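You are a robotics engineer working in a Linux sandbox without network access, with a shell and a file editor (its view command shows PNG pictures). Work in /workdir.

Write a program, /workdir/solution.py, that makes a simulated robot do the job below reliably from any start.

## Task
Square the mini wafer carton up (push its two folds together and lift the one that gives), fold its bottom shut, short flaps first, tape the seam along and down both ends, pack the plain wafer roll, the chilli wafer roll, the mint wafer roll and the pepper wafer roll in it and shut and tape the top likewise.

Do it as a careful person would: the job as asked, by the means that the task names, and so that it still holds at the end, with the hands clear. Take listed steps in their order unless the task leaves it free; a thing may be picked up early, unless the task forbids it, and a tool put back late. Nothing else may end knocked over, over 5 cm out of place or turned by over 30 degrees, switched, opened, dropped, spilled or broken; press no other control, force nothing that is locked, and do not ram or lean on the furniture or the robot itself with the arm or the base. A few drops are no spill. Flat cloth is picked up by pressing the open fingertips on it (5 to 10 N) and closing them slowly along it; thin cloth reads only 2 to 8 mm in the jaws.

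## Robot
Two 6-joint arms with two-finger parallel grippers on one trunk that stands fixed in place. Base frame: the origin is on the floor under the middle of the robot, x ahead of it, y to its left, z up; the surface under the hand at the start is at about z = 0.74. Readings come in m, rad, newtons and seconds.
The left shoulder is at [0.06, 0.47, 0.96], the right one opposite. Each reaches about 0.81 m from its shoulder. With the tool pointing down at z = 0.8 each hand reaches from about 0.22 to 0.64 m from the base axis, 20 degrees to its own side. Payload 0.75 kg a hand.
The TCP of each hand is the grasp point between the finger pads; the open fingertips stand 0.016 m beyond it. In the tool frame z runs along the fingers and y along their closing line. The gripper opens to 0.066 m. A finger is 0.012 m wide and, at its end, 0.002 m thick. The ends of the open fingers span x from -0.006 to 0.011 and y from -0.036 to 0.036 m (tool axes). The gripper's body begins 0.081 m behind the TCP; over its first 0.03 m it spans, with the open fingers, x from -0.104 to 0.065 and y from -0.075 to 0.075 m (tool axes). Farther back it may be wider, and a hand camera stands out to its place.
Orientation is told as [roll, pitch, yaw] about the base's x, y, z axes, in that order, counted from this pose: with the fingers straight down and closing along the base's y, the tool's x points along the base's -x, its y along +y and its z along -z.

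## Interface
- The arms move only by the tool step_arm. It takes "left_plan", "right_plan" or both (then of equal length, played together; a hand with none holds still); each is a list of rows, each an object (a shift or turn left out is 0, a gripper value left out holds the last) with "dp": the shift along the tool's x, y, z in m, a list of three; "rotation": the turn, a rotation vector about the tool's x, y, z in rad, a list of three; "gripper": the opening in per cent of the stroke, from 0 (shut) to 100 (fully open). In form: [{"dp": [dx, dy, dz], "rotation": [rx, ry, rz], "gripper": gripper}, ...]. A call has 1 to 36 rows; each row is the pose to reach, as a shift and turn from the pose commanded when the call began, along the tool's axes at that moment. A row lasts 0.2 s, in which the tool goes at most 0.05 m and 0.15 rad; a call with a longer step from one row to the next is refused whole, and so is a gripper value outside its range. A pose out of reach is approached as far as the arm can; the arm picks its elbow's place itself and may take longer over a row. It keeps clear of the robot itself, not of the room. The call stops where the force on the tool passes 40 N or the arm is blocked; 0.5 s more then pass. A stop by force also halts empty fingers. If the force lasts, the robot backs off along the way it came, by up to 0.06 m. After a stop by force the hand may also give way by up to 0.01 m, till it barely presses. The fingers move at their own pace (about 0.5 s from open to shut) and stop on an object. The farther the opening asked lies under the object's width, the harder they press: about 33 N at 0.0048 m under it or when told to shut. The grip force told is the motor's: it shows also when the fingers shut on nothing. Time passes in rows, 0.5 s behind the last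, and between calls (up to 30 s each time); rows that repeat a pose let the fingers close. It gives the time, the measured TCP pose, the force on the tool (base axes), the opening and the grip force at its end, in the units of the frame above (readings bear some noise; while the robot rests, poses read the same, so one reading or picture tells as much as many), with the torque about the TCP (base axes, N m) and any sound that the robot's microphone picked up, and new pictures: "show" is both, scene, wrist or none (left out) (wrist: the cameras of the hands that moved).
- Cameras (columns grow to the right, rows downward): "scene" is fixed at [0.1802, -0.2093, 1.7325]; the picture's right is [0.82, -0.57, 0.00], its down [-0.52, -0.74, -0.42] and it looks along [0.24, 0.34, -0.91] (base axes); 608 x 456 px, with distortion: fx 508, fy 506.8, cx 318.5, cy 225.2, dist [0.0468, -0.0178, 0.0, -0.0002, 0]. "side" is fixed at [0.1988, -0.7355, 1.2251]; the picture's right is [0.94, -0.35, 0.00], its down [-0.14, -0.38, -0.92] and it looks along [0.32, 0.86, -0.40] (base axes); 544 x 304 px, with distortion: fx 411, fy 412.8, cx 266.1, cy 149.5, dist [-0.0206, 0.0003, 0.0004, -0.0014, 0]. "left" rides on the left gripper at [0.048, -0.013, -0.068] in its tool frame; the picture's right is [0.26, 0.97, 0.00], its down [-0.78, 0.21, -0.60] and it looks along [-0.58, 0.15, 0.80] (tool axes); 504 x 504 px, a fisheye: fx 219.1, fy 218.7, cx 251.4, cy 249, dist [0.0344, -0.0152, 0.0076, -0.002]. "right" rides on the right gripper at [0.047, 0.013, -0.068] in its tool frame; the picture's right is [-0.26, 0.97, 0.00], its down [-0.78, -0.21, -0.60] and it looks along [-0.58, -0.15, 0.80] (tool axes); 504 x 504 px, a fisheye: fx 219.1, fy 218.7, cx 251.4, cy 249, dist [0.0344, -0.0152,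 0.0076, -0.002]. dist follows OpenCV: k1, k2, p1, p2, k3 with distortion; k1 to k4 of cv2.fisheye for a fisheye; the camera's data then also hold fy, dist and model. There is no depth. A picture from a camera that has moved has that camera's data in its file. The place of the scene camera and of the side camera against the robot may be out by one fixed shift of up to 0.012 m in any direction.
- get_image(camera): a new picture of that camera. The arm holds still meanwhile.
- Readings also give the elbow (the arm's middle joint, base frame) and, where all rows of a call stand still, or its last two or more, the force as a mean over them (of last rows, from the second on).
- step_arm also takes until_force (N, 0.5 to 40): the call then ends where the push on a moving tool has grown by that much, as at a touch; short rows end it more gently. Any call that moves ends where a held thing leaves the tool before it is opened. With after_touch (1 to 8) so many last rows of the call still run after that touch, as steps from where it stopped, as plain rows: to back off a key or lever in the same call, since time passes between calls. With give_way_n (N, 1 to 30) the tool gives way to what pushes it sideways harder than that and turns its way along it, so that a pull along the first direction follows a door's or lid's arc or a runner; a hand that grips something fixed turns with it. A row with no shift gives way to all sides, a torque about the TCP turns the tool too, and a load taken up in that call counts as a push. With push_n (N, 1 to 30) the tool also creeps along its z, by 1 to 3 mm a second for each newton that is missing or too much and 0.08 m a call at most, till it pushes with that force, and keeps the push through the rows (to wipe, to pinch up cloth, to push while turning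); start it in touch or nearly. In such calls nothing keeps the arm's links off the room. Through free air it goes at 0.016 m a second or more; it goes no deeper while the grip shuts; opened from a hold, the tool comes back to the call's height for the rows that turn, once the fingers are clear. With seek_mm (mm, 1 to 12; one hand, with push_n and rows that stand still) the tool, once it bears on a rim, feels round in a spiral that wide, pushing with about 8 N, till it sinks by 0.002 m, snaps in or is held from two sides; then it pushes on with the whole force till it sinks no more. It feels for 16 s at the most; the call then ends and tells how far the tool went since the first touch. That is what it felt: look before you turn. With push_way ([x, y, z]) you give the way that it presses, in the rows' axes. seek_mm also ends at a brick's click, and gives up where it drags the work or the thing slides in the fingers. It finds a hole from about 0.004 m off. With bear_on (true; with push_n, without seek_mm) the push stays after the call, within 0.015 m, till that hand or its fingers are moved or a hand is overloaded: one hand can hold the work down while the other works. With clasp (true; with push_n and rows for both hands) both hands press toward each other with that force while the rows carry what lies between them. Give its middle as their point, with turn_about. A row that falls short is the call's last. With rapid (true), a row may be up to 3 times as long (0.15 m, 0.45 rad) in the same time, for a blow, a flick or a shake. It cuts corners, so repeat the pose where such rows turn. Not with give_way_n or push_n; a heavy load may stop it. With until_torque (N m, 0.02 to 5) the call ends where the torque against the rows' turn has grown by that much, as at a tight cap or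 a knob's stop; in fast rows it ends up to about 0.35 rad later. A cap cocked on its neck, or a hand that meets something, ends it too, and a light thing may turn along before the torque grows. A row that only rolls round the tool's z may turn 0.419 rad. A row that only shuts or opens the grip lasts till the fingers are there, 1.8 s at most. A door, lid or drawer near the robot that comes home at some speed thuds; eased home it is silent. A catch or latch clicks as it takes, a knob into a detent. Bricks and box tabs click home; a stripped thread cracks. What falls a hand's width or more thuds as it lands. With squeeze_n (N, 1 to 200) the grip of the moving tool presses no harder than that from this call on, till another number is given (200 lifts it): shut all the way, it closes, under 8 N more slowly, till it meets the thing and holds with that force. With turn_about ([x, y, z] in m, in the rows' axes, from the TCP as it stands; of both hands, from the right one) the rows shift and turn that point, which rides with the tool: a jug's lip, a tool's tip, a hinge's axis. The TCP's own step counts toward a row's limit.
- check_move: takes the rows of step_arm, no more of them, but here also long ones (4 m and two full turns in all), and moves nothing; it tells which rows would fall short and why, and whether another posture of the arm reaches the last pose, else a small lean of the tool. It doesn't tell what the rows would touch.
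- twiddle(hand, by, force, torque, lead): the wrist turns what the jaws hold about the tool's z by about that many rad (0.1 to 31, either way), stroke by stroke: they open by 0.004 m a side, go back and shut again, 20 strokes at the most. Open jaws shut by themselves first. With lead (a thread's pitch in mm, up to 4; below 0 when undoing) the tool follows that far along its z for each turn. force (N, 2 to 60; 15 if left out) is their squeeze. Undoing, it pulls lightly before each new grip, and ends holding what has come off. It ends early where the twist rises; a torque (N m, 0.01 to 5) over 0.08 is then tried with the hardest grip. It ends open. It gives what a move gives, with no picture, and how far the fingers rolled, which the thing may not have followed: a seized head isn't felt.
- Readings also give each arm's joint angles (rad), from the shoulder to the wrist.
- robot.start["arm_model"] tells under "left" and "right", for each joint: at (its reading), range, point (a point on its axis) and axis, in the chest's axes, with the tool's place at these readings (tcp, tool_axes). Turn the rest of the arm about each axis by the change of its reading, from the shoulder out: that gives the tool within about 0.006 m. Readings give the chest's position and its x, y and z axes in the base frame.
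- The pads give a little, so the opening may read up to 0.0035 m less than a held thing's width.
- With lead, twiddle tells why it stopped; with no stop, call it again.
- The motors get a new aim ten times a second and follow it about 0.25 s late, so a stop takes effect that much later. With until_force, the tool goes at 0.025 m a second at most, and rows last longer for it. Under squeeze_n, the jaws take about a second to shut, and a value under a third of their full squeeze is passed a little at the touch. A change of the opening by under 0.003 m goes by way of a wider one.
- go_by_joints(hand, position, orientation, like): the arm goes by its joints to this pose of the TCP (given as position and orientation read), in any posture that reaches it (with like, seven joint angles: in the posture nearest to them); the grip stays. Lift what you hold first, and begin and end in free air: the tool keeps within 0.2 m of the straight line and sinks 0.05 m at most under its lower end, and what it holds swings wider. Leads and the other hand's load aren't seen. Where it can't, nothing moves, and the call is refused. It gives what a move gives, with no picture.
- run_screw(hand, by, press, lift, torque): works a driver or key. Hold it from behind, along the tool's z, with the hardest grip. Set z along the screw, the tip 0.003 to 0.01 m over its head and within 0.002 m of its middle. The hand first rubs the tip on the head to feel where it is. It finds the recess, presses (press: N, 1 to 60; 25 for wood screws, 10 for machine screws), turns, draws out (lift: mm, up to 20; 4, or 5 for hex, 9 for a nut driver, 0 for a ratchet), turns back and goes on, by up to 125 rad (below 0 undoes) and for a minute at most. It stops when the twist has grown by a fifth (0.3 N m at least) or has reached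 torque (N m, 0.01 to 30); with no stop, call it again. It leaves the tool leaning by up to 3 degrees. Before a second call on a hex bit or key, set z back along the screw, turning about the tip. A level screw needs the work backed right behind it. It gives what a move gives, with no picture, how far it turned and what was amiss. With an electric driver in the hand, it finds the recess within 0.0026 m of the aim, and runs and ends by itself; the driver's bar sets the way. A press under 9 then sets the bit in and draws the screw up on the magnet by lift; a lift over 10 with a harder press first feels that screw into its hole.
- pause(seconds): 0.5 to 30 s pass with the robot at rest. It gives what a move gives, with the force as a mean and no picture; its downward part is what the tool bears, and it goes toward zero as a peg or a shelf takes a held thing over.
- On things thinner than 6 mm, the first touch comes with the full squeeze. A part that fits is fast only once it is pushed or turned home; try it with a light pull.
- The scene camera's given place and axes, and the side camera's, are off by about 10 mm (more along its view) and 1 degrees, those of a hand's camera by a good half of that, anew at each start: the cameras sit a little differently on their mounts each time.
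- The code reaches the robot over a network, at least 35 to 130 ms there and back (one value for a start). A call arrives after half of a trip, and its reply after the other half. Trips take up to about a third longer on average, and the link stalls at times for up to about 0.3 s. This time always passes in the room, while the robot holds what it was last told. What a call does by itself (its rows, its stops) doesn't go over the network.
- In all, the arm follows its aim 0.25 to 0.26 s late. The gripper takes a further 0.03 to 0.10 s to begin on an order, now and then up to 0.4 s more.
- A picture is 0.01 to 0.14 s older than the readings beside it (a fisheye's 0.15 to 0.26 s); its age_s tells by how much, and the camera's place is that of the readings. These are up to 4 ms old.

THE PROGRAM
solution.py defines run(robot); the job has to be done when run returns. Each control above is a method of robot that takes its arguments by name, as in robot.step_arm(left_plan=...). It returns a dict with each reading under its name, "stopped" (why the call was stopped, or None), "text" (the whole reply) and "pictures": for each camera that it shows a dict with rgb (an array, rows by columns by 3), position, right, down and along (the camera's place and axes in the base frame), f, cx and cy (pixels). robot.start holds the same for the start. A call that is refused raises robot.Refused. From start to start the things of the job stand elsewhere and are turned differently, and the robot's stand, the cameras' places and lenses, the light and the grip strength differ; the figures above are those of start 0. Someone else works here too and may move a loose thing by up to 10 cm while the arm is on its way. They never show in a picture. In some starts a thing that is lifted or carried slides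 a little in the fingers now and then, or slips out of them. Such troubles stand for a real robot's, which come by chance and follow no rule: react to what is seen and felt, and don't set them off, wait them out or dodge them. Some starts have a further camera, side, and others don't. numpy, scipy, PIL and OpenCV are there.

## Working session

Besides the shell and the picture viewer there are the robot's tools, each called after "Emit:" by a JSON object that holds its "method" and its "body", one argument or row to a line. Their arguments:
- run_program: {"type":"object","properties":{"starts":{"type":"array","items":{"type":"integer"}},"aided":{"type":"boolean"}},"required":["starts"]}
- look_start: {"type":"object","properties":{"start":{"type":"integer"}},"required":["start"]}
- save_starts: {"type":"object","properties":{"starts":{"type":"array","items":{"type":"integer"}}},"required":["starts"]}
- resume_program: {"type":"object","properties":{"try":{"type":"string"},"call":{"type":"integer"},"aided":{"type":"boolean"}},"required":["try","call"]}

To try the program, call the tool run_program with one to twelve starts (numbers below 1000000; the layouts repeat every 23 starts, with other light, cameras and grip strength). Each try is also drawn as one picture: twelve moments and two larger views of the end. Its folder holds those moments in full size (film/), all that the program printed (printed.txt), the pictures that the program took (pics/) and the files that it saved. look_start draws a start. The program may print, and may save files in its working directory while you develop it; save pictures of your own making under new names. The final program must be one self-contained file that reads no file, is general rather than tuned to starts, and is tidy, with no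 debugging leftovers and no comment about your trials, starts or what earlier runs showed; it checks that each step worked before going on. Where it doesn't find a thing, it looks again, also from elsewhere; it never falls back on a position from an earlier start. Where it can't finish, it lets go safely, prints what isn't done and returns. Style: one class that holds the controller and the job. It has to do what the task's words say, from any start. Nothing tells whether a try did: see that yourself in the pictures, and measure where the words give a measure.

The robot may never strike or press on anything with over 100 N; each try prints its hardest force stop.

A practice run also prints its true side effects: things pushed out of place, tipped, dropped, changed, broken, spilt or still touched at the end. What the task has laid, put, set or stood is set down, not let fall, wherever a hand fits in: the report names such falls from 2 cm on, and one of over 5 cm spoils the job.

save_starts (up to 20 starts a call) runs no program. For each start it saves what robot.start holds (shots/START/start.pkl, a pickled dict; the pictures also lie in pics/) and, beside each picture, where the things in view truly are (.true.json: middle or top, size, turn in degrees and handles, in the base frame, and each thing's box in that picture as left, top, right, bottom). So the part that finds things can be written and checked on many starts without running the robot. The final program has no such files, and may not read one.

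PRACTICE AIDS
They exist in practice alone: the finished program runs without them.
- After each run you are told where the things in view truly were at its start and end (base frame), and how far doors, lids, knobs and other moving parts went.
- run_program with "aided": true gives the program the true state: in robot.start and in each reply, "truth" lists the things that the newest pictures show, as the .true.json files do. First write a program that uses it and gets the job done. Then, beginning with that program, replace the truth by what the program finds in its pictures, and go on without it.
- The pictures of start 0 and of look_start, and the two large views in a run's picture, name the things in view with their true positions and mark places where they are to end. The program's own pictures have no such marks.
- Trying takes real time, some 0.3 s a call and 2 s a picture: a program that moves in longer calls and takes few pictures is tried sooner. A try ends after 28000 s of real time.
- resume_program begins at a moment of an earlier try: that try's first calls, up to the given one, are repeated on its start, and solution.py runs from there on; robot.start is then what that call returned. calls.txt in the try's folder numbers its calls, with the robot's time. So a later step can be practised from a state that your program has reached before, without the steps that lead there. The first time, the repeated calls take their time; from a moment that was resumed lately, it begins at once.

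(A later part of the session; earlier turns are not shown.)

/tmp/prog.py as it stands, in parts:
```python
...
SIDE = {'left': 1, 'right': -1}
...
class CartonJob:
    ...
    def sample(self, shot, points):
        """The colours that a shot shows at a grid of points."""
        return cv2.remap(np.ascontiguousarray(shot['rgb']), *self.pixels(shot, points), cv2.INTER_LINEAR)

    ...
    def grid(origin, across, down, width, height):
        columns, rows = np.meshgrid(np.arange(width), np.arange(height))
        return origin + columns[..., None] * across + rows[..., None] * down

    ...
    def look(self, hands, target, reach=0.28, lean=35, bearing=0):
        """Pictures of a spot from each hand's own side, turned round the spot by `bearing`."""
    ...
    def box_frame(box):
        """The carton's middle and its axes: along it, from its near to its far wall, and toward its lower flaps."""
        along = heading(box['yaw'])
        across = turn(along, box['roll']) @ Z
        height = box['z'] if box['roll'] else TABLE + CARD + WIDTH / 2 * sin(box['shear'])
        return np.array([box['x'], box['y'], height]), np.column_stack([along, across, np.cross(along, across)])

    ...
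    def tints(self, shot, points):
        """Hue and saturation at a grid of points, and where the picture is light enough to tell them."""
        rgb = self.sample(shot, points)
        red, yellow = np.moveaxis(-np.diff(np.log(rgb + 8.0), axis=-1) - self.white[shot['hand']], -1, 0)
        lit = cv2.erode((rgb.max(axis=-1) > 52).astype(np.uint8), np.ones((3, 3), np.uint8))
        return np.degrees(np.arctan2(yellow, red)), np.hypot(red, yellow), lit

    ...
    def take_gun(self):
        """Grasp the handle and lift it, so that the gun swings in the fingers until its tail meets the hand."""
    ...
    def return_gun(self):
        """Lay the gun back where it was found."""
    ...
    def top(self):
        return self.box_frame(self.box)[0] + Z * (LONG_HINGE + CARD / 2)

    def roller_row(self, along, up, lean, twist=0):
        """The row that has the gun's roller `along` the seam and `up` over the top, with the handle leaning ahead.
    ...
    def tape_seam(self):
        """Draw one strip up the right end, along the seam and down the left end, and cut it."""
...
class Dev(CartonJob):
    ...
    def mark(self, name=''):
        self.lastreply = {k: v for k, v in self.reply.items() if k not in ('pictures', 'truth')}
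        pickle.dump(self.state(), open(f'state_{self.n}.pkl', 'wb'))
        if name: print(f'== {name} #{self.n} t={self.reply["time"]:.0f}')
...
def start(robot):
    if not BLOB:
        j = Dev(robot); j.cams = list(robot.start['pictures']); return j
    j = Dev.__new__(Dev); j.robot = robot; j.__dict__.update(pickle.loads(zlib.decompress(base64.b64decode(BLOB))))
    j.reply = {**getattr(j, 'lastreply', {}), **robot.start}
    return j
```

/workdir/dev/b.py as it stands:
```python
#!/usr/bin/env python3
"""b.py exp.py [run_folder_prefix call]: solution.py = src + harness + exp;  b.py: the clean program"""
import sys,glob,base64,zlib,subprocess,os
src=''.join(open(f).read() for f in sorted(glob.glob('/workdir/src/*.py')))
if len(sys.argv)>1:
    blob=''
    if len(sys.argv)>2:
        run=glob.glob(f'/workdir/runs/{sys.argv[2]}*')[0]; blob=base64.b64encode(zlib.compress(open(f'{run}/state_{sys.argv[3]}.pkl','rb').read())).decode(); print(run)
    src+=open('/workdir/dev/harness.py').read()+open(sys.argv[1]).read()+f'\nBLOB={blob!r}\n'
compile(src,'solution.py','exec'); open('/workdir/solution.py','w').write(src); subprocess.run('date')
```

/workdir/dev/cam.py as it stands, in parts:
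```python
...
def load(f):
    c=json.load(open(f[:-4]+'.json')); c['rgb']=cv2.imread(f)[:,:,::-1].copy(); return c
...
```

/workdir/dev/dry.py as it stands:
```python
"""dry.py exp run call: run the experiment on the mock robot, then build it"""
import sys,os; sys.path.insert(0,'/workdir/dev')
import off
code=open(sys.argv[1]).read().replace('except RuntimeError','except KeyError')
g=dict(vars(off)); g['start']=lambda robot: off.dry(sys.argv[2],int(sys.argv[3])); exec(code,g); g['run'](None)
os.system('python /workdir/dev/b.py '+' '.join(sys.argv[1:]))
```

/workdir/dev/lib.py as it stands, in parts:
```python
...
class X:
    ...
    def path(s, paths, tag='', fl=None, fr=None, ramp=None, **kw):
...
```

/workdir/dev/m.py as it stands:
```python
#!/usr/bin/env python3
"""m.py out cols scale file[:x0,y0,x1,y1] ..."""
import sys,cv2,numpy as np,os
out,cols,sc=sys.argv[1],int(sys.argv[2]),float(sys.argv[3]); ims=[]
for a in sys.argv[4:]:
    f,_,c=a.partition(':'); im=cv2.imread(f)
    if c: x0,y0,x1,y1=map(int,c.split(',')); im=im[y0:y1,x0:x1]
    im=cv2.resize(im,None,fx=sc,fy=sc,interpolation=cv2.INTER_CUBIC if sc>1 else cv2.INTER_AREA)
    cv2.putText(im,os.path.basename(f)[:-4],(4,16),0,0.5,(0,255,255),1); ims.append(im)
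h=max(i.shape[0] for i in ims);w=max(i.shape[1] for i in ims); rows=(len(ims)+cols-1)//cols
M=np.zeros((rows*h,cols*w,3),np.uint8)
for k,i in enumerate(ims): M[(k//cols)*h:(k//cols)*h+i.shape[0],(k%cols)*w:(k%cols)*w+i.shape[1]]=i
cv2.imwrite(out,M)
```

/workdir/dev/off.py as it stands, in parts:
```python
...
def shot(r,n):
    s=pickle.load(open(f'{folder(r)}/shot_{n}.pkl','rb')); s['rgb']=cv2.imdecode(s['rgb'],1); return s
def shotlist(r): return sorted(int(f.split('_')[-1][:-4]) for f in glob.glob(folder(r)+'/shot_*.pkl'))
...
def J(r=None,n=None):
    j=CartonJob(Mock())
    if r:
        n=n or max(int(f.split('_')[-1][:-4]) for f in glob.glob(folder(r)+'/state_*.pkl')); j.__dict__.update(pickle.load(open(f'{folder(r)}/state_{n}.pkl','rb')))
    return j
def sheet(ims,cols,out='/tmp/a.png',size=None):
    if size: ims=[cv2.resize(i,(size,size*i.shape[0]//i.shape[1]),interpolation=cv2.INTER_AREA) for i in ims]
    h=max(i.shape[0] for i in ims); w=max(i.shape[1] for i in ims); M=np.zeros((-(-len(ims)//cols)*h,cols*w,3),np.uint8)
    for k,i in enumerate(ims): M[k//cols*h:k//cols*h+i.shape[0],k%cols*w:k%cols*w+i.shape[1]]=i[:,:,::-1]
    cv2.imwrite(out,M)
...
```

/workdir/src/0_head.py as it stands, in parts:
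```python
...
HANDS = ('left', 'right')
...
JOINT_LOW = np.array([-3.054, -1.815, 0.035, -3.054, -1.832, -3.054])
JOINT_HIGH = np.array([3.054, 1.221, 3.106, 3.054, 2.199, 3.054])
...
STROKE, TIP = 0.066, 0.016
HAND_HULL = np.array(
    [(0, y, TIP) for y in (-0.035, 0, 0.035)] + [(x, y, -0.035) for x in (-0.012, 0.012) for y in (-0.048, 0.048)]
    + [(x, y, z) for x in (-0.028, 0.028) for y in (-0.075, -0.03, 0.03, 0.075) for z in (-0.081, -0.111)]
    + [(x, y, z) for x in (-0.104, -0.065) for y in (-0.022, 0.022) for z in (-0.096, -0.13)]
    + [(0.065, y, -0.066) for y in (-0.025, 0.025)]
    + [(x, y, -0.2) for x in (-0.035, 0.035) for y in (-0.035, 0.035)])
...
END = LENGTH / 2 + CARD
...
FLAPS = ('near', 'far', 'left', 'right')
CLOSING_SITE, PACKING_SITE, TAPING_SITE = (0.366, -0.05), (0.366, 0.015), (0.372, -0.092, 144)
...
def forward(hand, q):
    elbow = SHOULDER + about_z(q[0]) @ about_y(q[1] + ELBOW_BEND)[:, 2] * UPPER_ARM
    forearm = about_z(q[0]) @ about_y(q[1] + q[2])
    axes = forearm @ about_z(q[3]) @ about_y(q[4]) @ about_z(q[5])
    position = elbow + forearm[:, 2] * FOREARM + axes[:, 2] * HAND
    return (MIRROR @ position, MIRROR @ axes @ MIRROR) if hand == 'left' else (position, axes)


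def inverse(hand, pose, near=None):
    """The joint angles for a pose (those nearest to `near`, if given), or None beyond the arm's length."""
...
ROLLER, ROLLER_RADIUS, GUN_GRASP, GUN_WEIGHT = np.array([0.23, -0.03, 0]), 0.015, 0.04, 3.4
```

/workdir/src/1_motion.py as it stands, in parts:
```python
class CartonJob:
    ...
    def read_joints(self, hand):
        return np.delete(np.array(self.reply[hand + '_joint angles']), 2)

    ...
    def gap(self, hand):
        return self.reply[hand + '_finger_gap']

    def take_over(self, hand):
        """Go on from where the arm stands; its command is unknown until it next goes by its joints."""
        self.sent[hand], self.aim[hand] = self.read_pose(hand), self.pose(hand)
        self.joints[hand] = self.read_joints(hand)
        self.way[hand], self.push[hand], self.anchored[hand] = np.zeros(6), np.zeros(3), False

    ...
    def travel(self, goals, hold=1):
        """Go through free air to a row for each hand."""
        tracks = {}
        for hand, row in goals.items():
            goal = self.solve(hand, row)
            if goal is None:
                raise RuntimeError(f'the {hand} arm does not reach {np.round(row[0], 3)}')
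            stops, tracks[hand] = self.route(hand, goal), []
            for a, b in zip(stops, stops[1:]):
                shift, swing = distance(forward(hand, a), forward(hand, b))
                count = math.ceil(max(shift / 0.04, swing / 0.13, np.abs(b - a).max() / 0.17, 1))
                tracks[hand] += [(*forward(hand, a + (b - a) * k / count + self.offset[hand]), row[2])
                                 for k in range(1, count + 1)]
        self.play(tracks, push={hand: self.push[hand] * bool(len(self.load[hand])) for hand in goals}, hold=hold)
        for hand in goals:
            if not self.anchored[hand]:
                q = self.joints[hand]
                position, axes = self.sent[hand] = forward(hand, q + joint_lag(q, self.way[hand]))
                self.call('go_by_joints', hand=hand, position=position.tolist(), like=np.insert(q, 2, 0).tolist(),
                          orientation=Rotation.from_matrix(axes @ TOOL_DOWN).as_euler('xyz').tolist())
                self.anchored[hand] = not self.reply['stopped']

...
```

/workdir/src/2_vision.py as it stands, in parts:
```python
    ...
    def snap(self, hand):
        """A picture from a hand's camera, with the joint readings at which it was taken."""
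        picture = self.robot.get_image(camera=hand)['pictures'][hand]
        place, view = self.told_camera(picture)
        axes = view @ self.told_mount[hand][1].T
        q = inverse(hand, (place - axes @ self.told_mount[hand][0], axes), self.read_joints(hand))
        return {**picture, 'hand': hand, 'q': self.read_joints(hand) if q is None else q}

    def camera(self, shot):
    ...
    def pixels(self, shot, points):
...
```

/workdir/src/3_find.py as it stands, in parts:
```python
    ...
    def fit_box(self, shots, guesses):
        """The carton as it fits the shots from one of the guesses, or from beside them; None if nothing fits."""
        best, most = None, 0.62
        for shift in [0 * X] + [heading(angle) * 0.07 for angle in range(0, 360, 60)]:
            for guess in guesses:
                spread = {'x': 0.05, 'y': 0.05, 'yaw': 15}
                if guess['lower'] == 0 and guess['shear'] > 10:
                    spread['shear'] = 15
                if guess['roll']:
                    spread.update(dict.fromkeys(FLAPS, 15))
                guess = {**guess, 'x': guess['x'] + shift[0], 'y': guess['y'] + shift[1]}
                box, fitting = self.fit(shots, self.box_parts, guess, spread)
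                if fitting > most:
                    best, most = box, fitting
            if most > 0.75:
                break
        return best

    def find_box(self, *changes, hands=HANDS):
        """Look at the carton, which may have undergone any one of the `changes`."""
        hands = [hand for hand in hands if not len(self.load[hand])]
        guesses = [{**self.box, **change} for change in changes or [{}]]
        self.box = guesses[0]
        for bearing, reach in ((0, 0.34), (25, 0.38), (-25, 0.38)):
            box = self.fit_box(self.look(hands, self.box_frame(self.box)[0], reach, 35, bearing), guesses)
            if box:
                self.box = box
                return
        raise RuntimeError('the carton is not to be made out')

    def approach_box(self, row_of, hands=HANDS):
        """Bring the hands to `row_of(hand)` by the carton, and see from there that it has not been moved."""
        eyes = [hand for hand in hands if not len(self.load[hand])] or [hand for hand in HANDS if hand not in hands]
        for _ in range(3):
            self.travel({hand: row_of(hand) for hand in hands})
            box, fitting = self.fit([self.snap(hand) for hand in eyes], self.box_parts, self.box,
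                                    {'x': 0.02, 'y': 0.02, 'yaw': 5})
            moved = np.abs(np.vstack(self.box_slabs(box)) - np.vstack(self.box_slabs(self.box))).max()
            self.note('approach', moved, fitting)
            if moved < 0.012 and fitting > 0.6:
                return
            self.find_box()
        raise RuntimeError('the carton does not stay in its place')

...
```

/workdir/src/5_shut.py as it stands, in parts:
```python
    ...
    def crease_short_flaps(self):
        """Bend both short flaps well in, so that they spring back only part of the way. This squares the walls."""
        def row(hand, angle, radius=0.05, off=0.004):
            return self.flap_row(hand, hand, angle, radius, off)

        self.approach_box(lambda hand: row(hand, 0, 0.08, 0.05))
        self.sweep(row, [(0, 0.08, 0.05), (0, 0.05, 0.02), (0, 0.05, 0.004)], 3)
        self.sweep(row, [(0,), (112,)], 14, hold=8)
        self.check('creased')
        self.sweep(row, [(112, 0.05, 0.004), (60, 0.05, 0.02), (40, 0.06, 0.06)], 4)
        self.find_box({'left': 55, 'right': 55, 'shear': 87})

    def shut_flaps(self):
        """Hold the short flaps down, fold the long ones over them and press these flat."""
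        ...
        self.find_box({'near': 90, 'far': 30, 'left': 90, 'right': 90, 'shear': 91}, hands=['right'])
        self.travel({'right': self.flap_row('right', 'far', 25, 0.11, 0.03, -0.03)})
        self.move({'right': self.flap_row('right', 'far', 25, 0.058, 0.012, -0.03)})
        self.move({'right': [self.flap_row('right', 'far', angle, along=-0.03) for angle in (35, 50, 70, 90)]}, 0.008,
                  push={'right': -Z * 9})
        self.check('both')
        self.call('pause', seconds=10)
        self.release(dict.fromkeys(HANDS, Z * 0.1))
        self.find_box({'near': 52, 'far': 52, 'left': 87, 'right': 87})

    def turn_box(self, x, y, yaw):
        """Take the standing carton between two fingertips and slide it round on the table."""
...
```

View /tmp/a.png

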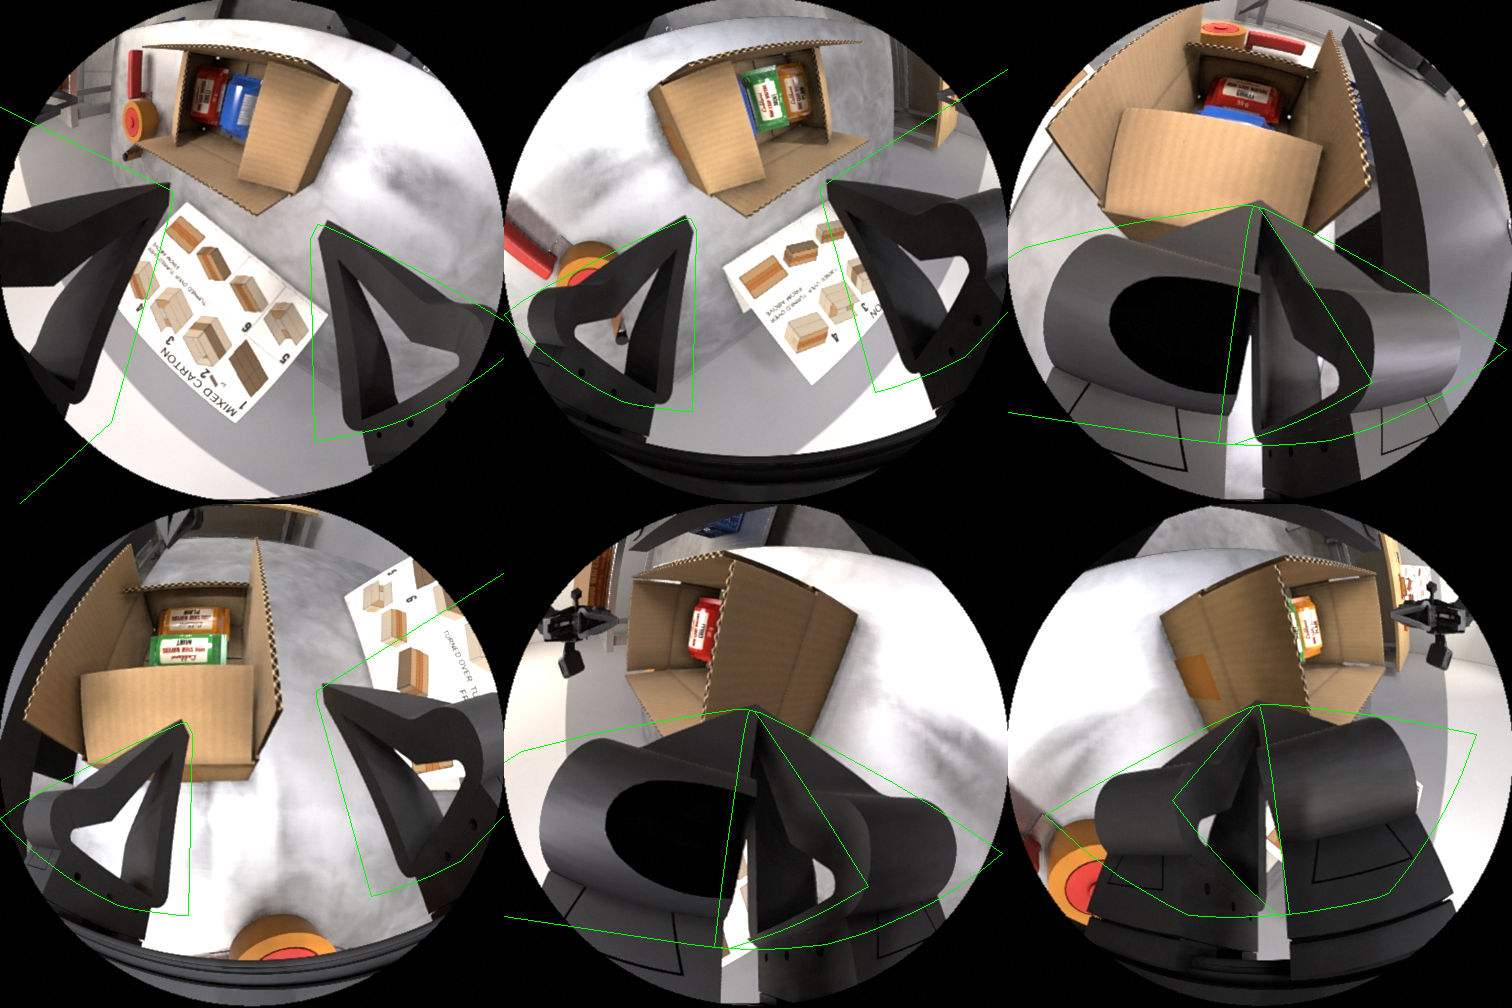

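```bash
cd /workdir; python - <<'E'
p='src/2_vision.py'; s=open(p).read()
s=s.replace('''        """A picture from a hand's camera, with the joint readings at which it was taken."""''','''        """A picture from a hand's camera, its fingers blacked out, with the joint readings at which it was taken."""''')
s=s.replace('''        return {**picture, 'hand': hand, 'q': self.read_joints(hand) if q is None else q}
''','''        shot = {**picture, 'rgb': picture['rgb'].copy(), 'hand': hand, 'q': self.read_joints(hand) if q is None else q}
        position, axes = forward(hand, shot['q'] + self.offset[hand])
        for side in (-1, 1):
            corners = (FINGER + Y * self.gap(hand) / 2) * [1, side, 1]
            edges = np.vstack([np.linspace(a, b, 9) for a in corners for b in corners])
            spots = np.column_stack(self.pixels(shot, position + edges @ axes.T))
            cv2.fillConvexPoly(shot['rgb'], cv2.convexHull(np.clip(spots, -200, 700).astype(np.int32)), (0, 0, 0))
        return shot
''')
open(p,'w').write(s)
p='src/0_head.py'; s=open(p).read()
s=s.replace("HAND_HULL = np","FINGER = np.array([(x, y, 0.019) for x in (-0.006, 0.004) for y in (-0.002, 0.005)]\n                  + [(x, y, -0.06) for x in (-0.028, 0.028) for y in (-0.001, 0.034)])\nHAND_HULL = np")
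open(p,'w').write(s)
p='src/3_find.py'; s=open(p).read()
s=s.replace("spread.update(dict.fromkeys(FLAPS, 15))","spread.update({flap: 15 for flap in FLAPS if flap not in HANDS or guess[flap] < 30})")
s=s.replace("if not len(self.load[hand])]","if not self.holding(hand)]")
s=s.replace("moved < 0.012 and fitting > 0.6:","moved < 0.012 and fitting > 0.5:")
open(p,'w').write(s)
p='src/1_motion.py'; s=open(p).read()
s=s.replace('''    def take_over(self, hand):''','''    def holding(self, hand):
        return len(self.load[hand]) > 0

    def take_over(self, hand):''')
s=s.replace("self.push[hand] * bool(len(self.load[hand]))","self.push[hand] * self.holding(hand)")
open(p,'w').write(s)
p='src/5_shut.py'; s=open(p).read()
s=s.replace("self.find_box({'left': 55, 'right': 55, 'shear': 87})","self.find_box({'left': 56, 'right': 56, 'shear': 87}, {})")
s=s.replace("self.find_box({'near': 52, 'far': 52, 'left': 87, 'right': 87})","self.find_box({'near': 52, 'far': 52, 'left': 87, 'right': 87})")
open(p,'w').write(s)
E
cat > dev/x.py <<'E'
def run(robot):
    j=start(robot); j.box.update(left=57,right=57)
    try:
        j.shut_flaps(); j.mark('shut')
        j.turn_box(*TAPING_SITE); j.mark('turned')
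        j.take_gun(); j.mark('gun')
        j.tape_seam(); j.mark('taped')
        j.return_gun(); j.mark('returned')
        j.find_box({'near':90,'far':90,'left':90,'right':90})
    except RuntimeError as e: print('FAILED',e)
E
python dev/dry.py dev/x.py 073_start1 313; cat > /tmp/t.py <<'E'
import sys; sys.path.insert(0,'dev')
from off import *
# reach margins and deck clearance over the taping keys, both stages
j=J('069',174)
wall=END+ROLLER_RADIUS
keys=[(-wall - 0.05, 0.06, -5),(-wall - 0.03, 0.03, -10),(-wall-0.015,-0.04,-10),(-wall,-0.04,-10,13),(0,0.015,0),(END,0.015,25),(wall+0.012,-0.012,63),(wall-0.02,-0.036,63),(wall+0.05,-0.03,45),(wall+0.08,-0.005,33),(wall+0.09,0.05,25),(wall+0.06,0.07,20)]
for z in (0.854,0.7828):
  for site in ((0.372,-0.092,144),(0.385,-0.092,144),(0.385,-0.08,140)):
    j.box.update(x=site[0],y=site[1],yaw=site[2],z=z); print(z,site)
    o=[]
    for k in keys:
        r=j.roller_row(*k); q=inverse('right',r)
        P=r[0]+np.vstack([HAND_HULL,j.load['right']])@r[1].T
        deck=np.maximum(P[:,0]-0.16,P[:,2]-0.83).min()
        o.append('None' if q is None else f"{min((q-JOINT_LOW).min(),(JOINT_HIGH-q).min()):.2f}/{deck*1000:.0f}/{(P[:,2].min()-0.74)*1000:.0f}")
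    print('  ',' '.join(o))
E
python /tmp/t.py
```

```text
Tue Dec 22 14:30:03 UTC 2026
/workdir/runs/073_start1
ok ('shut',) 165
ok ('turned',) 234
ok ('gun',) 299
ok ('taped',) 608
ok ('returned',) 662
0.854 (0.372, -0.092, 144)
   0.75/335/217 0.80/324/187 0.86/295/117 0.89/282/128 1.16/187/172 0.97/85/172 0.35/65/137 0.44/78/113 0.51/33/123 0.61/61/151 0.63/117/207 0.72/137/227
0.854 (0.385, -0.092, 144)
   0.62/346/217 0.74/337/187 0.82/300/117 0.85/295/128 1.13/200/172 0.96/98/172 0.36/78/137 0.45/78/113 0.52/46/123 0.62/61/151 0.65/117/207 0.73/137/227
0.854 (0.385, -0.08, 140)
   0.77/335/217 0.82/329/187 0.87/298/117 0.90/290/128 1.11/199/172 0.84/103/172 None 0.26/79/113 0.24/53/123 0.25/61/151 None 0.35/137/227
0.7828 (0.372, -0.092, 144)
   0.85/306/146 0.83/299/116 0.82/287/46 0.85/281/57 1.14/187/101 0.95/85/101 0.27/34/66 0.33/27/42 0.46/27/52 0.61/8/80 0.73/46/136 0.87/66/156
0.7828 (0.385, -0.092, 144)
   0.80/319/146 0.78/312/116 0.78/300/46 0.81/291/57 1.11/200/101 0.94/98/101 0.28/34/66 0.34/28/42 0.47/31/52 0.62/21/80 0.73/46/136 0.87/66/156
0.7828 (0.385, -0.08, 140)
   0.86/309/146 0.84/301/116 0.83/288/46 0.85/285/57 1.09/199/101 0.83/103/101 0.01/34/66 0.17/28/42 0.28/39/52 0.44/30/80 0.54/47/136 0.73/69/156
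```

```bash
cd /workdir; sed -i 's/(0.372, -0.092, 144)/(0.383, -0.094, 144)/' src/0_head.py; python dev/dry.py dev/x.py 073_start1 313
```

```text
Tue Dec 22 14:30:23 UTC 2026
/workdir/runs/073_start1
ok ('shut',) 165
ok ('turned',) 234
ok ('gun',) 299
ok ('taped',) 608
ok ('returned',) 662
```

Emit:
{"method": "resume_program", "body": {
  "try": "073_start1",
  "call": 313,
  "aided": true
}}

```text
start 1: the program ran to its end; ended at 809 s after 99 calls; force stops 0; side effects: none; picture: runs/074_start1/film.png
truly, at the start (base frame, m): mini wafer carton middle [0.432, 0.033, 0.742], turned -88.0 degrees; plain wafer roll middle [0.285, 0.288, 0.765], turned -98.0 degrees; mini wafer carton inside top [0.398, 0.031, 0.816], turned -88.0 degrees; chilli wafer roll middle [0.394, 0.282, 0.765], turned -91.0 degrees; mint wafer roll middle [0.472, 0.322, 0.765], turned -102.0 degrees; pepper wafer roll middle [0.559, 0.294, 0.765], turned -103.0 degrees; mini wafer carton front bottom flap middle [0.355, 0.03, 0.742], turned to 0.0 degrees (shut 90.0, open 0.0); mini wafer carton left bottom flap middle [0.357, 0.077, 0.748], turned to 0.0 degrees (shut 90.0, open 0.0); mini wafer carton back bottom flap middle [0.36, -0.115, 0.751], turned to 0.0 degrees (shut 90.0, open 0.0); mini wafer carton left wall middle [0.431, 0.08, 0.748], turned to 2.0 degrees (shut 90.0, open 0.0); mini wafer carton right bottom flap middle [0.366, -0.163, 0.744], turned to -0.0 degrees (shut 90.0, open 0.0); mini wafer carton back wall middle [0.438, -0.112, 0.751], turned to 178.0 degrees (shut 90.0, open 0.0); mini wafer carton front top flap middle [0.51, 0.035, 0.742], turned to 0.0 degrees (shut 90.0, open 0.0); mini wafer carton left top flap middle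 [0.504, 0.083, 0.748], turned to 0.0 degrees (shut 90.0, open 0.0); mini wafer carton back top flap middle [0.515, -0.109, 0.751], turned to 0.0 degrees (shut 90.0, open 0.0); red tape gun middle [0.434, -0.326, 0.769], turned 10.0 degrees
truly, at the end (base frame, m): mini wafer carton middle [0.43, -0.035, 0.782], turned -37.0 degrees; mini wafer carton right top flap middle [0.452, -0.146, 0.819], turned to 90.0 degrees (shut 90.0, open 0.0); mini wafer carton back top flap middle [0.363, -0.124, 0.823], turned to 90.1 degrees (shut 90.0, open 0.0); mini wafer carton front top flap middle [0.408, -0.064, 0.823], turned to 90.3 degrees (shut 90.0, open 0.0); mini wafer carton left top flap middle [0.318, -0.042, 0.819], turned to 90.0 degrees (shut 90.0, open 0.0); mini wafer carton back wall middle [0.34, -0.153, 0.782], turned to 90.3 degrees (shut 90.0, open 0.0); red tape gun middle [0.437, -0.328, 0.769], turned 10.0 degrees; mini wafer carton right wall middle [0.482, -0.168, 0.782], turned to 89.7 degrees (shut 90.0, open 0.0); mini wafer carton left wall middle [0.288, -0.02, 0.782], turned to 89.7 degrees (shut 90.0, open 0.0); carton leaflet middle [0.752, 0.079, 0.873], turned -94.0 degrees
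truly, parts that move: mini wafer carton front bottom flap turns from 90 (shut) to 0 (open) degrees: 0 at the start, 0 to 90 on the way, 90 at the end; mini wafer carton left bottom flap turns from 90 (shut) to 0 (open) degrees: 0 at the start, 0 to 89.7 on the way, 89.7 at the end; mini wafer carton back bottom flap turns from 90 (shut) to 0 (open) degrees: 0 at the start, 0 to 90 on the way, 90 at the end; mini wafer carton left wall turns from 90 (shut) to 0 (open) degrees: 2 at the start, 2 to 89.8 on the way, 89.7 at the end; mini wafer carton right bottom flap turns from 90 (shut) to 0 (open) degrees: -0 at the start, -0 to 89.7 on the way, 89.7 at the end; mini wafer carton back wall turns from 90 (shut) to 0 (open) degrees: 178 at the start, 90.2 to 178 on the way, 90.3 at the end; mini wafer carton front top flap turns from 90 (shut) to 0 (open) degrees: 0 at the start, -0.1 to 90.3 on the way, 90.3 at the end; mini wafer carton left top flap turns from 90 (shut) to 0 (open) degrees: 0 at the start, 0 to 106.8 on the way, 90 at the end
   approach 0.001 0.600
#320 short wall 90 bot ?/90/90/90 top -0/1/107/101 c=374,14,782 yaw -89 tilt 90 
#323 far wall 90 bot ?/90/90/90 top 57/1/107/92 c=372,14,782 yaw -90 tilt 90 
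#328 near40 wall 90 bot 90/90/?/90 top 56/32/88/92 c=372,14,782 yaw -91 tilt 90 
#331 near90 wall 90 bot 90/90/90/90 top 56/90/90/92 c=372,14,782 yaw -91 tilt 90 
#335 box 369,12 yaw 89 roll 90 sh 91 fl 87,30,90,90 fit 0.74,0.74,0.75,0.76 || wall 90 bot 90/?/90/90 top 31/90/90/90 c=372,14,782 yaw -91 tilt 90
#340 both wall 90 bot 90/?/90/90 top 90/90/90/90 c=372,13,782 yaw -91 tilt 90 
#345 box 370,13 yaw 89 roll 90 sh 91 fl 52,52,87,87 fit 0.79 || wall 90 bot 90/?/90/90 top 52/52/87/87 c=373,14,782 yaw -91 tilt 90
== shut #345 t=671
   approach 0.001 0.851
#354 box 381,-94 yaw 143 roll 90 sh 91 fl 50,51,87,87 fit 0.83 || wall 90 bot ?/90/?/90 top 52/52/87/87 c=385,-94,782 yaw -37 tilt 90
== turned #354 t=689
   gun 0.001 0.973
   held 0.816 0.134 0.031 0.147 -50.531 0.403 178.948
== gun #363 t=707
   approach 0.003 0.790
#371 held wall 90 bot 90/90/90/? top 90/90/90/90 c=386,-94,782 yaw -37 tilt 90 roller -195,-2,65 est -190,-2,61 g=22.1/33
   held 0.904 0.134 0.031 0.147 -50.483 0.508 179.088
#378 up wall 90 bot 90/90/?/90 top 90/90/90/90 c=386,-94,782 yaw -37 tilt 90 roller -145,1,-6 est -128,1,-7 g=22.2/33
   held 0.839 0.135 0.030 0.148 -50.500 0.438 179.146
#384 half wall 90 bot 90/90/?/90 top 90/90/90/90 c=386,-94,782 yaw -37 tilt 90 roller -17,2,15 est -12,4,11 g=21.6/33
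#391 top wall 90 bot 90/90/?/90 top 90/90/90/90 c=385,-94,782 yaw -37 tilt 90 roller 111,4,17 est 112,5,13 g=21.6/33
#397 down wall 90 bot 90/90/?/90 top 90/90/90/90 c=385,-94,782 yaw -37 tilt 90 roller 135,3,-46 est 131,3,-41 g=21.8/33
   rips 6 0.009 [2, 1, 0, 1, 3, 4, 0, 0, 1, 2] 14 snap 1 (0.21860000000000002, -0.005, 33)
== taped #404 t=785
== returned #408 t=798
#412 box 382,-94 yaw 142 roll 90 sh 91 fl 80,83,90,90 fit 0.82 || wall 90 bot ?/?/?/? top 90/90/90/90 c=385,-94,782 yaw -37 tilt 90
```

```bash
cd /workdir; cat > dev/x.py <<'E'
def run(robot):
    j=start(robot)
    j.turn_box(0.385,-0.04,90)
    c=j.box_frame(j.box)[0]
    for lean,reach in ((62,0.32),(25,0.28)):
        j.look(HANDS,c,reach,lean,-15)
    print(j.n)
E
python dev/dry.py dev/x.py 074_start1 412 2>&1 | tail -3;  python dev/b.py dev/x.py 074_start1 412
```

```text
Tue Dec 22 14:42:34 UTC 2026
/workdir/runs/074_start1
412
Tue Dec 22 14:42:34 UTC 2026
/workdir/runs/074_start1
```

Emit:
{"method": "resume_program", "body": {
  "try": "074_start1",
  "call": 412,
  "aided": true
}}

```text
start 1: the program ran to its end; ended at 834 s after 15 calls; force stops 0; side effects: none; picture: runs/075_start1/film.png
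truly, at the start (base frame, m): mini wafer carton middle [0.432, 0.033, 0.742], turned -88.0 degrees; plain wafer roll middle [0.285, 0.288, 0.765], turned -98.0 degrees; mini wafer carton inside top [0.398, 0.031, 0.816], turned -88.0 degrees; chilli wafer roll middle [0.394, 0.282, 0.765], turned -91.0 degrees; mint wafer roll middle [0.472, 0.322, 0.765], turned -102.0 degrees; pepper wafer roll middle [0.559, 0.294, 0.765], turned -103.0 degrees; mini wafer carton front bottom flap middle [0.355, 0.03, 0.742], turned to 0.0 degrees (shut 90.0, open 0.0); mini wafer carton left bottom flap middle [0.357, 0.077, 0.748], turned to 0.0 degrees (shut 90.0, open 0.0); mini wafer carton back bottom flap middle [0.36, -0.115, 0.751], turned to 0.0 degrees (shut 90.0, open 0.0); mini wafer carton left wall middle [0.431, 0.08, 0.748], turned to 2.0 degrees (shut 90.0, open 0.0); mini wafer carton right bottom flap middle [0.366, -0.163, 0.744], turned to -0.0 degrees (shut 90.0, open 0.0); mini wafer carton back wall middle [0.438, -0.112, 0.751], turned to 178.0 degrees (shut 90.0, open 0.0); mini wafer carton front top flap middle [0.51, 0.035, 0.742], turned to 0.0 degrees (shut 90.0, open 0.0); mini wafer carton left top flap middle [0.504, 0.083, 0.748], turned to 0.0 degrees (shut 90.0, open 0.0); mini wafer carton back top flap middle [0.515, -0.109, 0.751], turned to 0.0 degrees (shut 90.0, open 0.0); red tape gun middle [0.434, -0.326, 0.769], turned 10.0 degrees
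truly, at the end (base frame, m): mini wafer carton middle [0.454, -0.034, 0.782], turned -88.0 degrees; mini wafer carton right top flap middle [0.382, -0.122, 0.819], turned to 89.9 degrees (shut 90.0, open 0.0); mini wafer carton left top flap middle [0.376, 0.048, 0.819], turned to 89.9 degrees (shut 90.0, open 0.0); mini wafer carton front top flap middle [0.417, -0.036, 0.823], turned to 90.3 degrees (shut 90.0, open 0.0); mini wafer carton right wall middle [0.384, -0.159, 0.782], turned to 89.7 degrees (shut 90.0, open 0.0); mini wafer carton back top flap middle [0.342, -0.039, 0.823], turned to 90.0 degrees (shut 90.0, open 0.0); mini wafer carton left wall middle [0.375, 0.084, 0.782], turned to 89.7 degrees (shut 90.0, open 0.0); mini wafer carton back wall middle [0.305, -0.04, 0.782], turned to 90.3 degrees (shut 90.0, open 0.0); red tape gun middle [0.437, -0.328, 0.769], turned 10.0 degrees; carton leaflet middle [0.752, 0.079, 0.873], turned -94.0 degrees
truly, parts that move: mini wafer carton front bottom flap turns from 90 (shut) to 0 (open) degrees: 0 at the start, 0 to 90 on the way, 90 at the end; mini wafer carton left bottom flap turns from 90 (shut) to 0 (open) degrees: 0 at the start, 0 to 89.7 on the way, 89.7 at the end; mini wafer carton back bottom flap turns from 90 (shut) to 0 (open) degrees: 0 at the start, 0 to 90 on the way, 90 at the end; mini wafer carton left wall turns from 90 (shut) to 0 (open) degrees: 2 at the start, 2 to 89.8 on the way, 89.7 at the end; mini wafer carton right bottom flap turns from 90 (shut) to 0 (open) degrees: -0 at the start, -0 to 89.7 on the way, 89.7 at the end; mini wafer carton back wall turns from 90 (shut) to 0 (open) degrees: 178 at the start, 90.2 to 178 on the way, 90.3 at the end; mini wafer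 carton front top flap turns from 90 (shut) to 0 (open) degrees: 0 at the start, -0.1 to 90.3 on the way, 90.3 at the end; mini wafer carton left top flap turns from 90 (shut) to 0 (open) degrees: 0 at the start, 0 to 106.8 on the way, 89.9 at the end
   approach 0.000 0.712
#421 box 376,-38 yaw 92 roll 90 sh 91 fl 83,77,90,90 fit 0.75,0.74,0.75 || wall 90 bot 90/90/?/90 top 90/90/90/90 c=380,-37,782 yaw -88 tilt 90
427
```

```bash
cd /workdir; cat > /tmp/t.py <<'E'
import sys; sys.path.insert(0,'dev')
from off import *
j=J('075'); print(shotlist('075')); ims=[]
c,A=j.box_frame(j.box); u=A[:,0]; w=np.cross(Z,u)
for n in (423,424):
    s=shot('075',n); sg=SIDE[s['hand']]
    ims.append(j.sample(s,j.grid(c+u*sg*END+w*0.09+Z*0.06,-w/3000,-Z/3000,540,360)))
for n in (426,427):
    s=shot('075',n)
    ims.append(j.sample(s,j.grid(j.top()-u*0.135+w*0.09,u/2000,-w/2000,540,360)))
sheet([cv2.convertScaleAbs(i,alpha=1.5) for i in ims],2)
E
python /tmp/t.py
```

```text
[414, 415, 420, 421, 423, 424, 426, 427]
```

View /tmp/a.png

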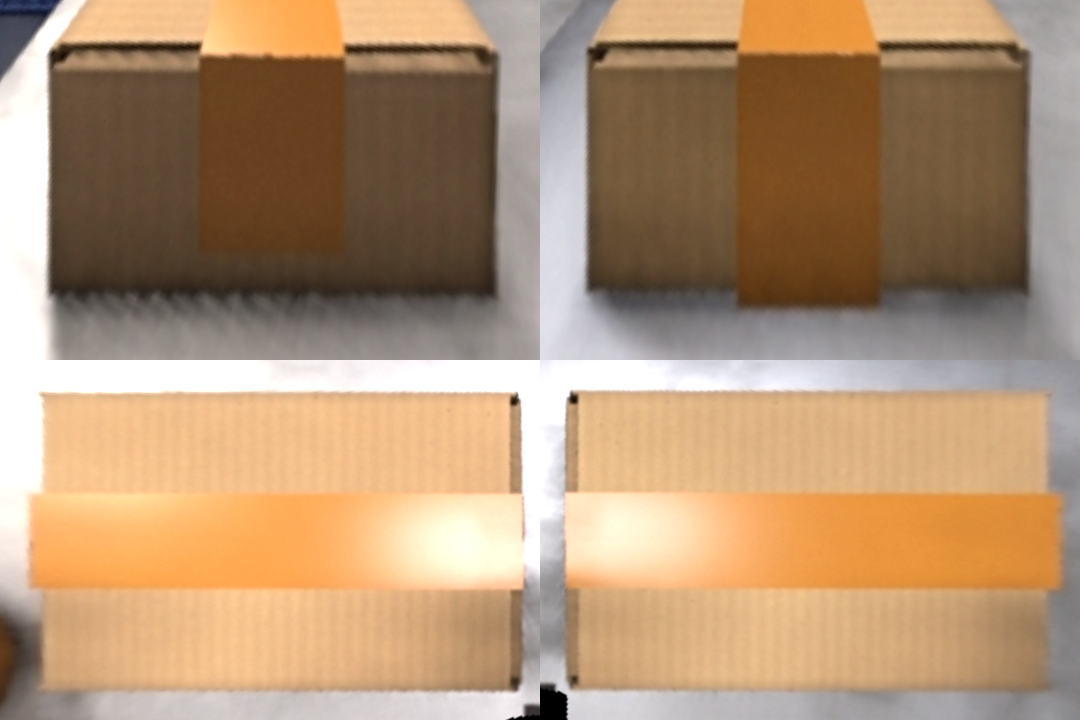

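```bash
cd /workdir; cat > /tmp/t.py <<'E'
import sys; sys.path.insert(0,'dev')
from off import *
ims=[]
for r,st,ns in (('073',305,(304,305)),('071',203,(197,196))):
  j=J(r,st); print(shotlist(r)[:6])
  if r=='071': j=J(r,197)
  c,A=j.box_frame(j.box); u=A[:,0]; w=np.cross(Z,u)
  for n in ns:
    s=shot(r,n); sg=SIDE[s['hand']]
    ims.append(j.sample(s,j.grid(c+u*sg*END+w*0.09+Z*0.06,-w/3000,-Z/3000,540,360)))
sheet([cv2.convertScaleAbs(i,alpha=1.5) for i in ims],2)
E
python /tmp/t.py; grep -h "rip" runs/05[5-9]_start15/printed.txt | head -30; ls runs/070_start1/pics | tail -5
```

```text
[273, 279, 281, 286, 292, 294]
[196, 197, 202, 203, 205, 206]
   T: heard: rip
   T: heard: rip
   T: heard: rip
#122 ['heard: rip, rip, rip']
   T: heard: rip, rip, rip, rip
#130 ['heard: rip']
   T: heard: rip
   T: heard: rip
244_side.png
246_scene.json
246_scene.png
247_side.json
247_side.png
```

View /tmp/a.png

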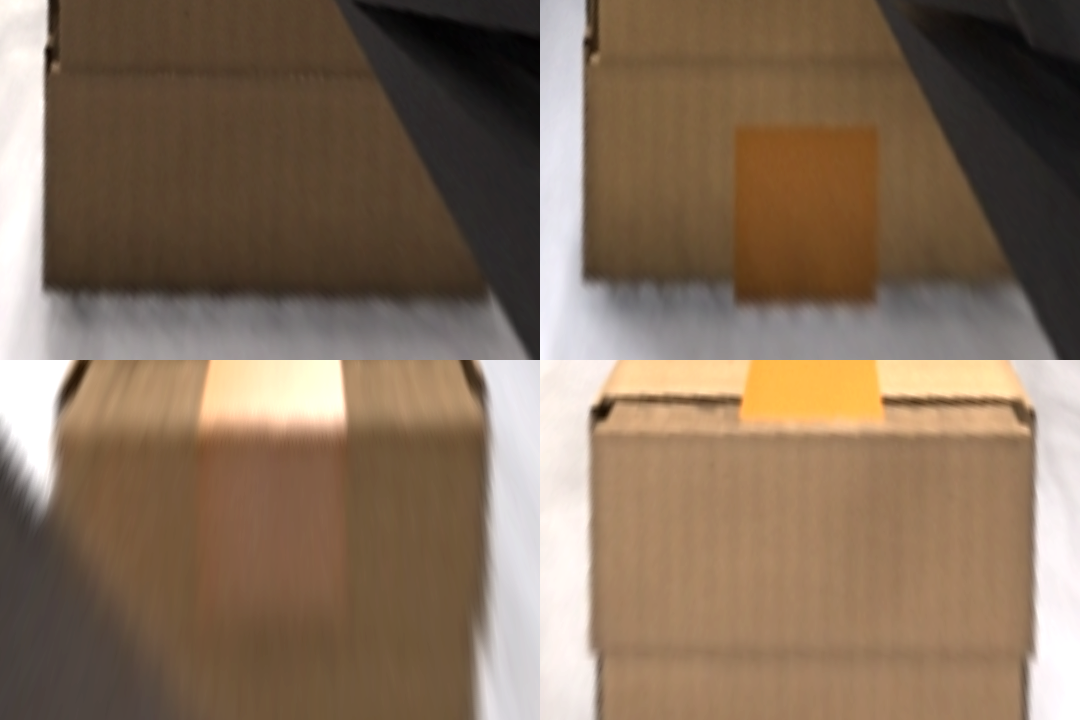

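```bash
cd /workdir; python dev/m.py /tmp/a.png 2 2.2 runs/070_start1/pics/246_scene.png:300,90,500,280 runs/070_start1/pics/247_side.png:200,90,450,280
```

```text
(no output)
```

View /tmp/a.png

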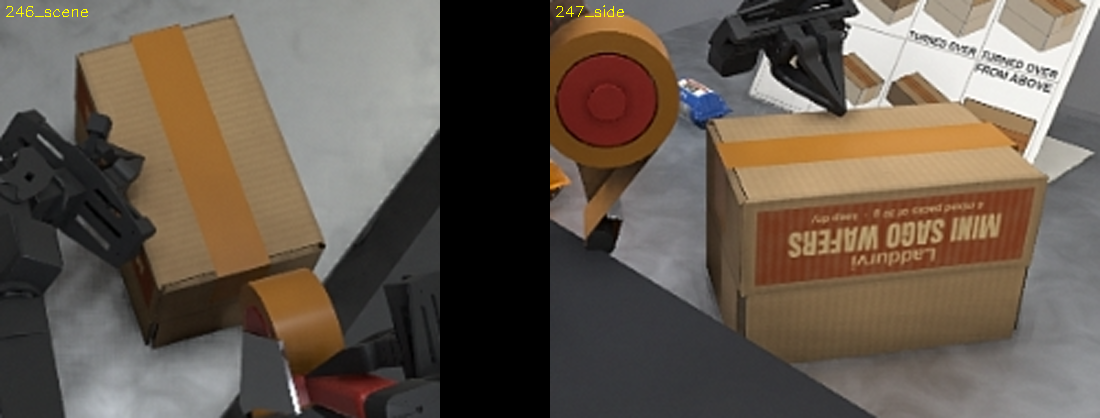

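```bash
cd /workdir; cat > /tmp/t.py <<'E'
import sys; sys.path.insert(0,'dev')
from off import *
def con(j,s,spot,u,w):
    g=j.grid(spot-w*0.056-u*0.006,w*0.002,u*0.002,57,7); h,sat,lit=j.tints(s,g)
    return f"{np.median(sat[:,22:35]):.2f}/{np.median(np.c_[sat[:,:11],sat[:,-11:]]):.2f}"
for r,st,ns in (('075',None,(423,424,426,427,420,421)),('073',305,(304,305)),('071',203,(202,203))):
  j=J(r,st); c,A=j.box_frame(j.box); u=A[:,0]; w=np.cross(Z,u)
  for n in ns:
    s=shot(r,n); sg=SIDE[s['hand']]
    print(r,n,s['hand'],'wall',[con(j,s,j.top()+u*sg*END-Z*d,Z,w) for d in (0.018,0.045,0.074)],'top',' '.join(con(j,s,j.top()+u*a,u,w) for a in np.linspace(-0.108,0.108,9)))
E
python /tmp/t.py
```

```text
075 423 left wall ['0.67/0.33', '0.66/0.34', '0.32/0.32'] top 0.80/0.32 0.81/0.33 0.81/0.33 0.81/0.33 0.81/0.33 0.80/0.34 0.77/0.34 0.74/0.33 0.67/0.33
075 424 right wall ['0.81/0.42', '0.81/0.42', '0.85/0.40'] top 0.91/0.35 0.89/0.35 0.85/0.35 0.83/0.35 0.81/0.35 0.77/0.35 0.70/0.35 0.67/0.34 0.58/0.25
075 426 left wall ['0.21/0.31', '0.20/0.32', '0.20/0.32'] top 0.62/0.33 0.60/0.34 0.63/0.34 0.67/0.34 0.71/0.34 0.62/0.34 0.39/0.34 0.22/0.34 0.20/0.34
075 427 right wall ['0.10/0.04', '0.13/0.06', '0.16/0.09'] top 0.25/0.35 0.25/0.36 0.37/0.36 0.58/0.36 0.78/0.36 0.86/0.36 0.90/0.36 0.91/0.36 0.90/0.35
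075 420 left wall ['0.41/0.33', '0.37/0.32', '0.30/0.26'] top 0.79/0.33 0.81/0.34 0.80/0.34 0.80/0.34 0.80/0.34 0.80/0.34 0.78/0.34 0.68/0.34 0.53/0.34
075 421 right wall ['0.57/0.41', '0.54/0.40', '0.46/0.14'] top 0.62/0.35 0.72/0.36 0.80/0.36 0.86/0.36 0.89/0.36 0.91/0.36 0.90/0.36 0.91/0.35 0.90/0.34
073 304 left wall ['0.33/0.32', '0.34/0.34', '0.33/0.32'] top 0.33/0.34 0.33/0.33 0.35/0.32 0.19/0.32 1.22/0.31 0.32/0.32 0.33/0.33 0.33/0.32 0.34/0.26
073 305 right wall ['0.42/0.40', '0.77/0.41', '0.74/0.32'] top 0.43/0.33 0.43/0.42 0.43/0.43 0.42/0.41 0.43/0.31 0.20/0.32 0.38/0.35 0.36/0.36 0.35/0.36
071 202 left wall ['0.36/0.34', '0.33/0.33', '0.32/0.32'] top 0.78/0.33 0.79/0.33 0.80/0.33 0.81/0.34 0.82/0.34 0.82/0.33 0.77/0.33 0.69/0.33 0.57/0.33
071 203 right wall ['0.59/0.41', '0.63/0.40', '0.42/0.40'] top 0.63/0.34 0.72/0.35 0.80/0.35 0.85/0.35 0.89/0.35 0.90/0.35 0.91/0.35 0.91/0.35 0.91/0.34
```

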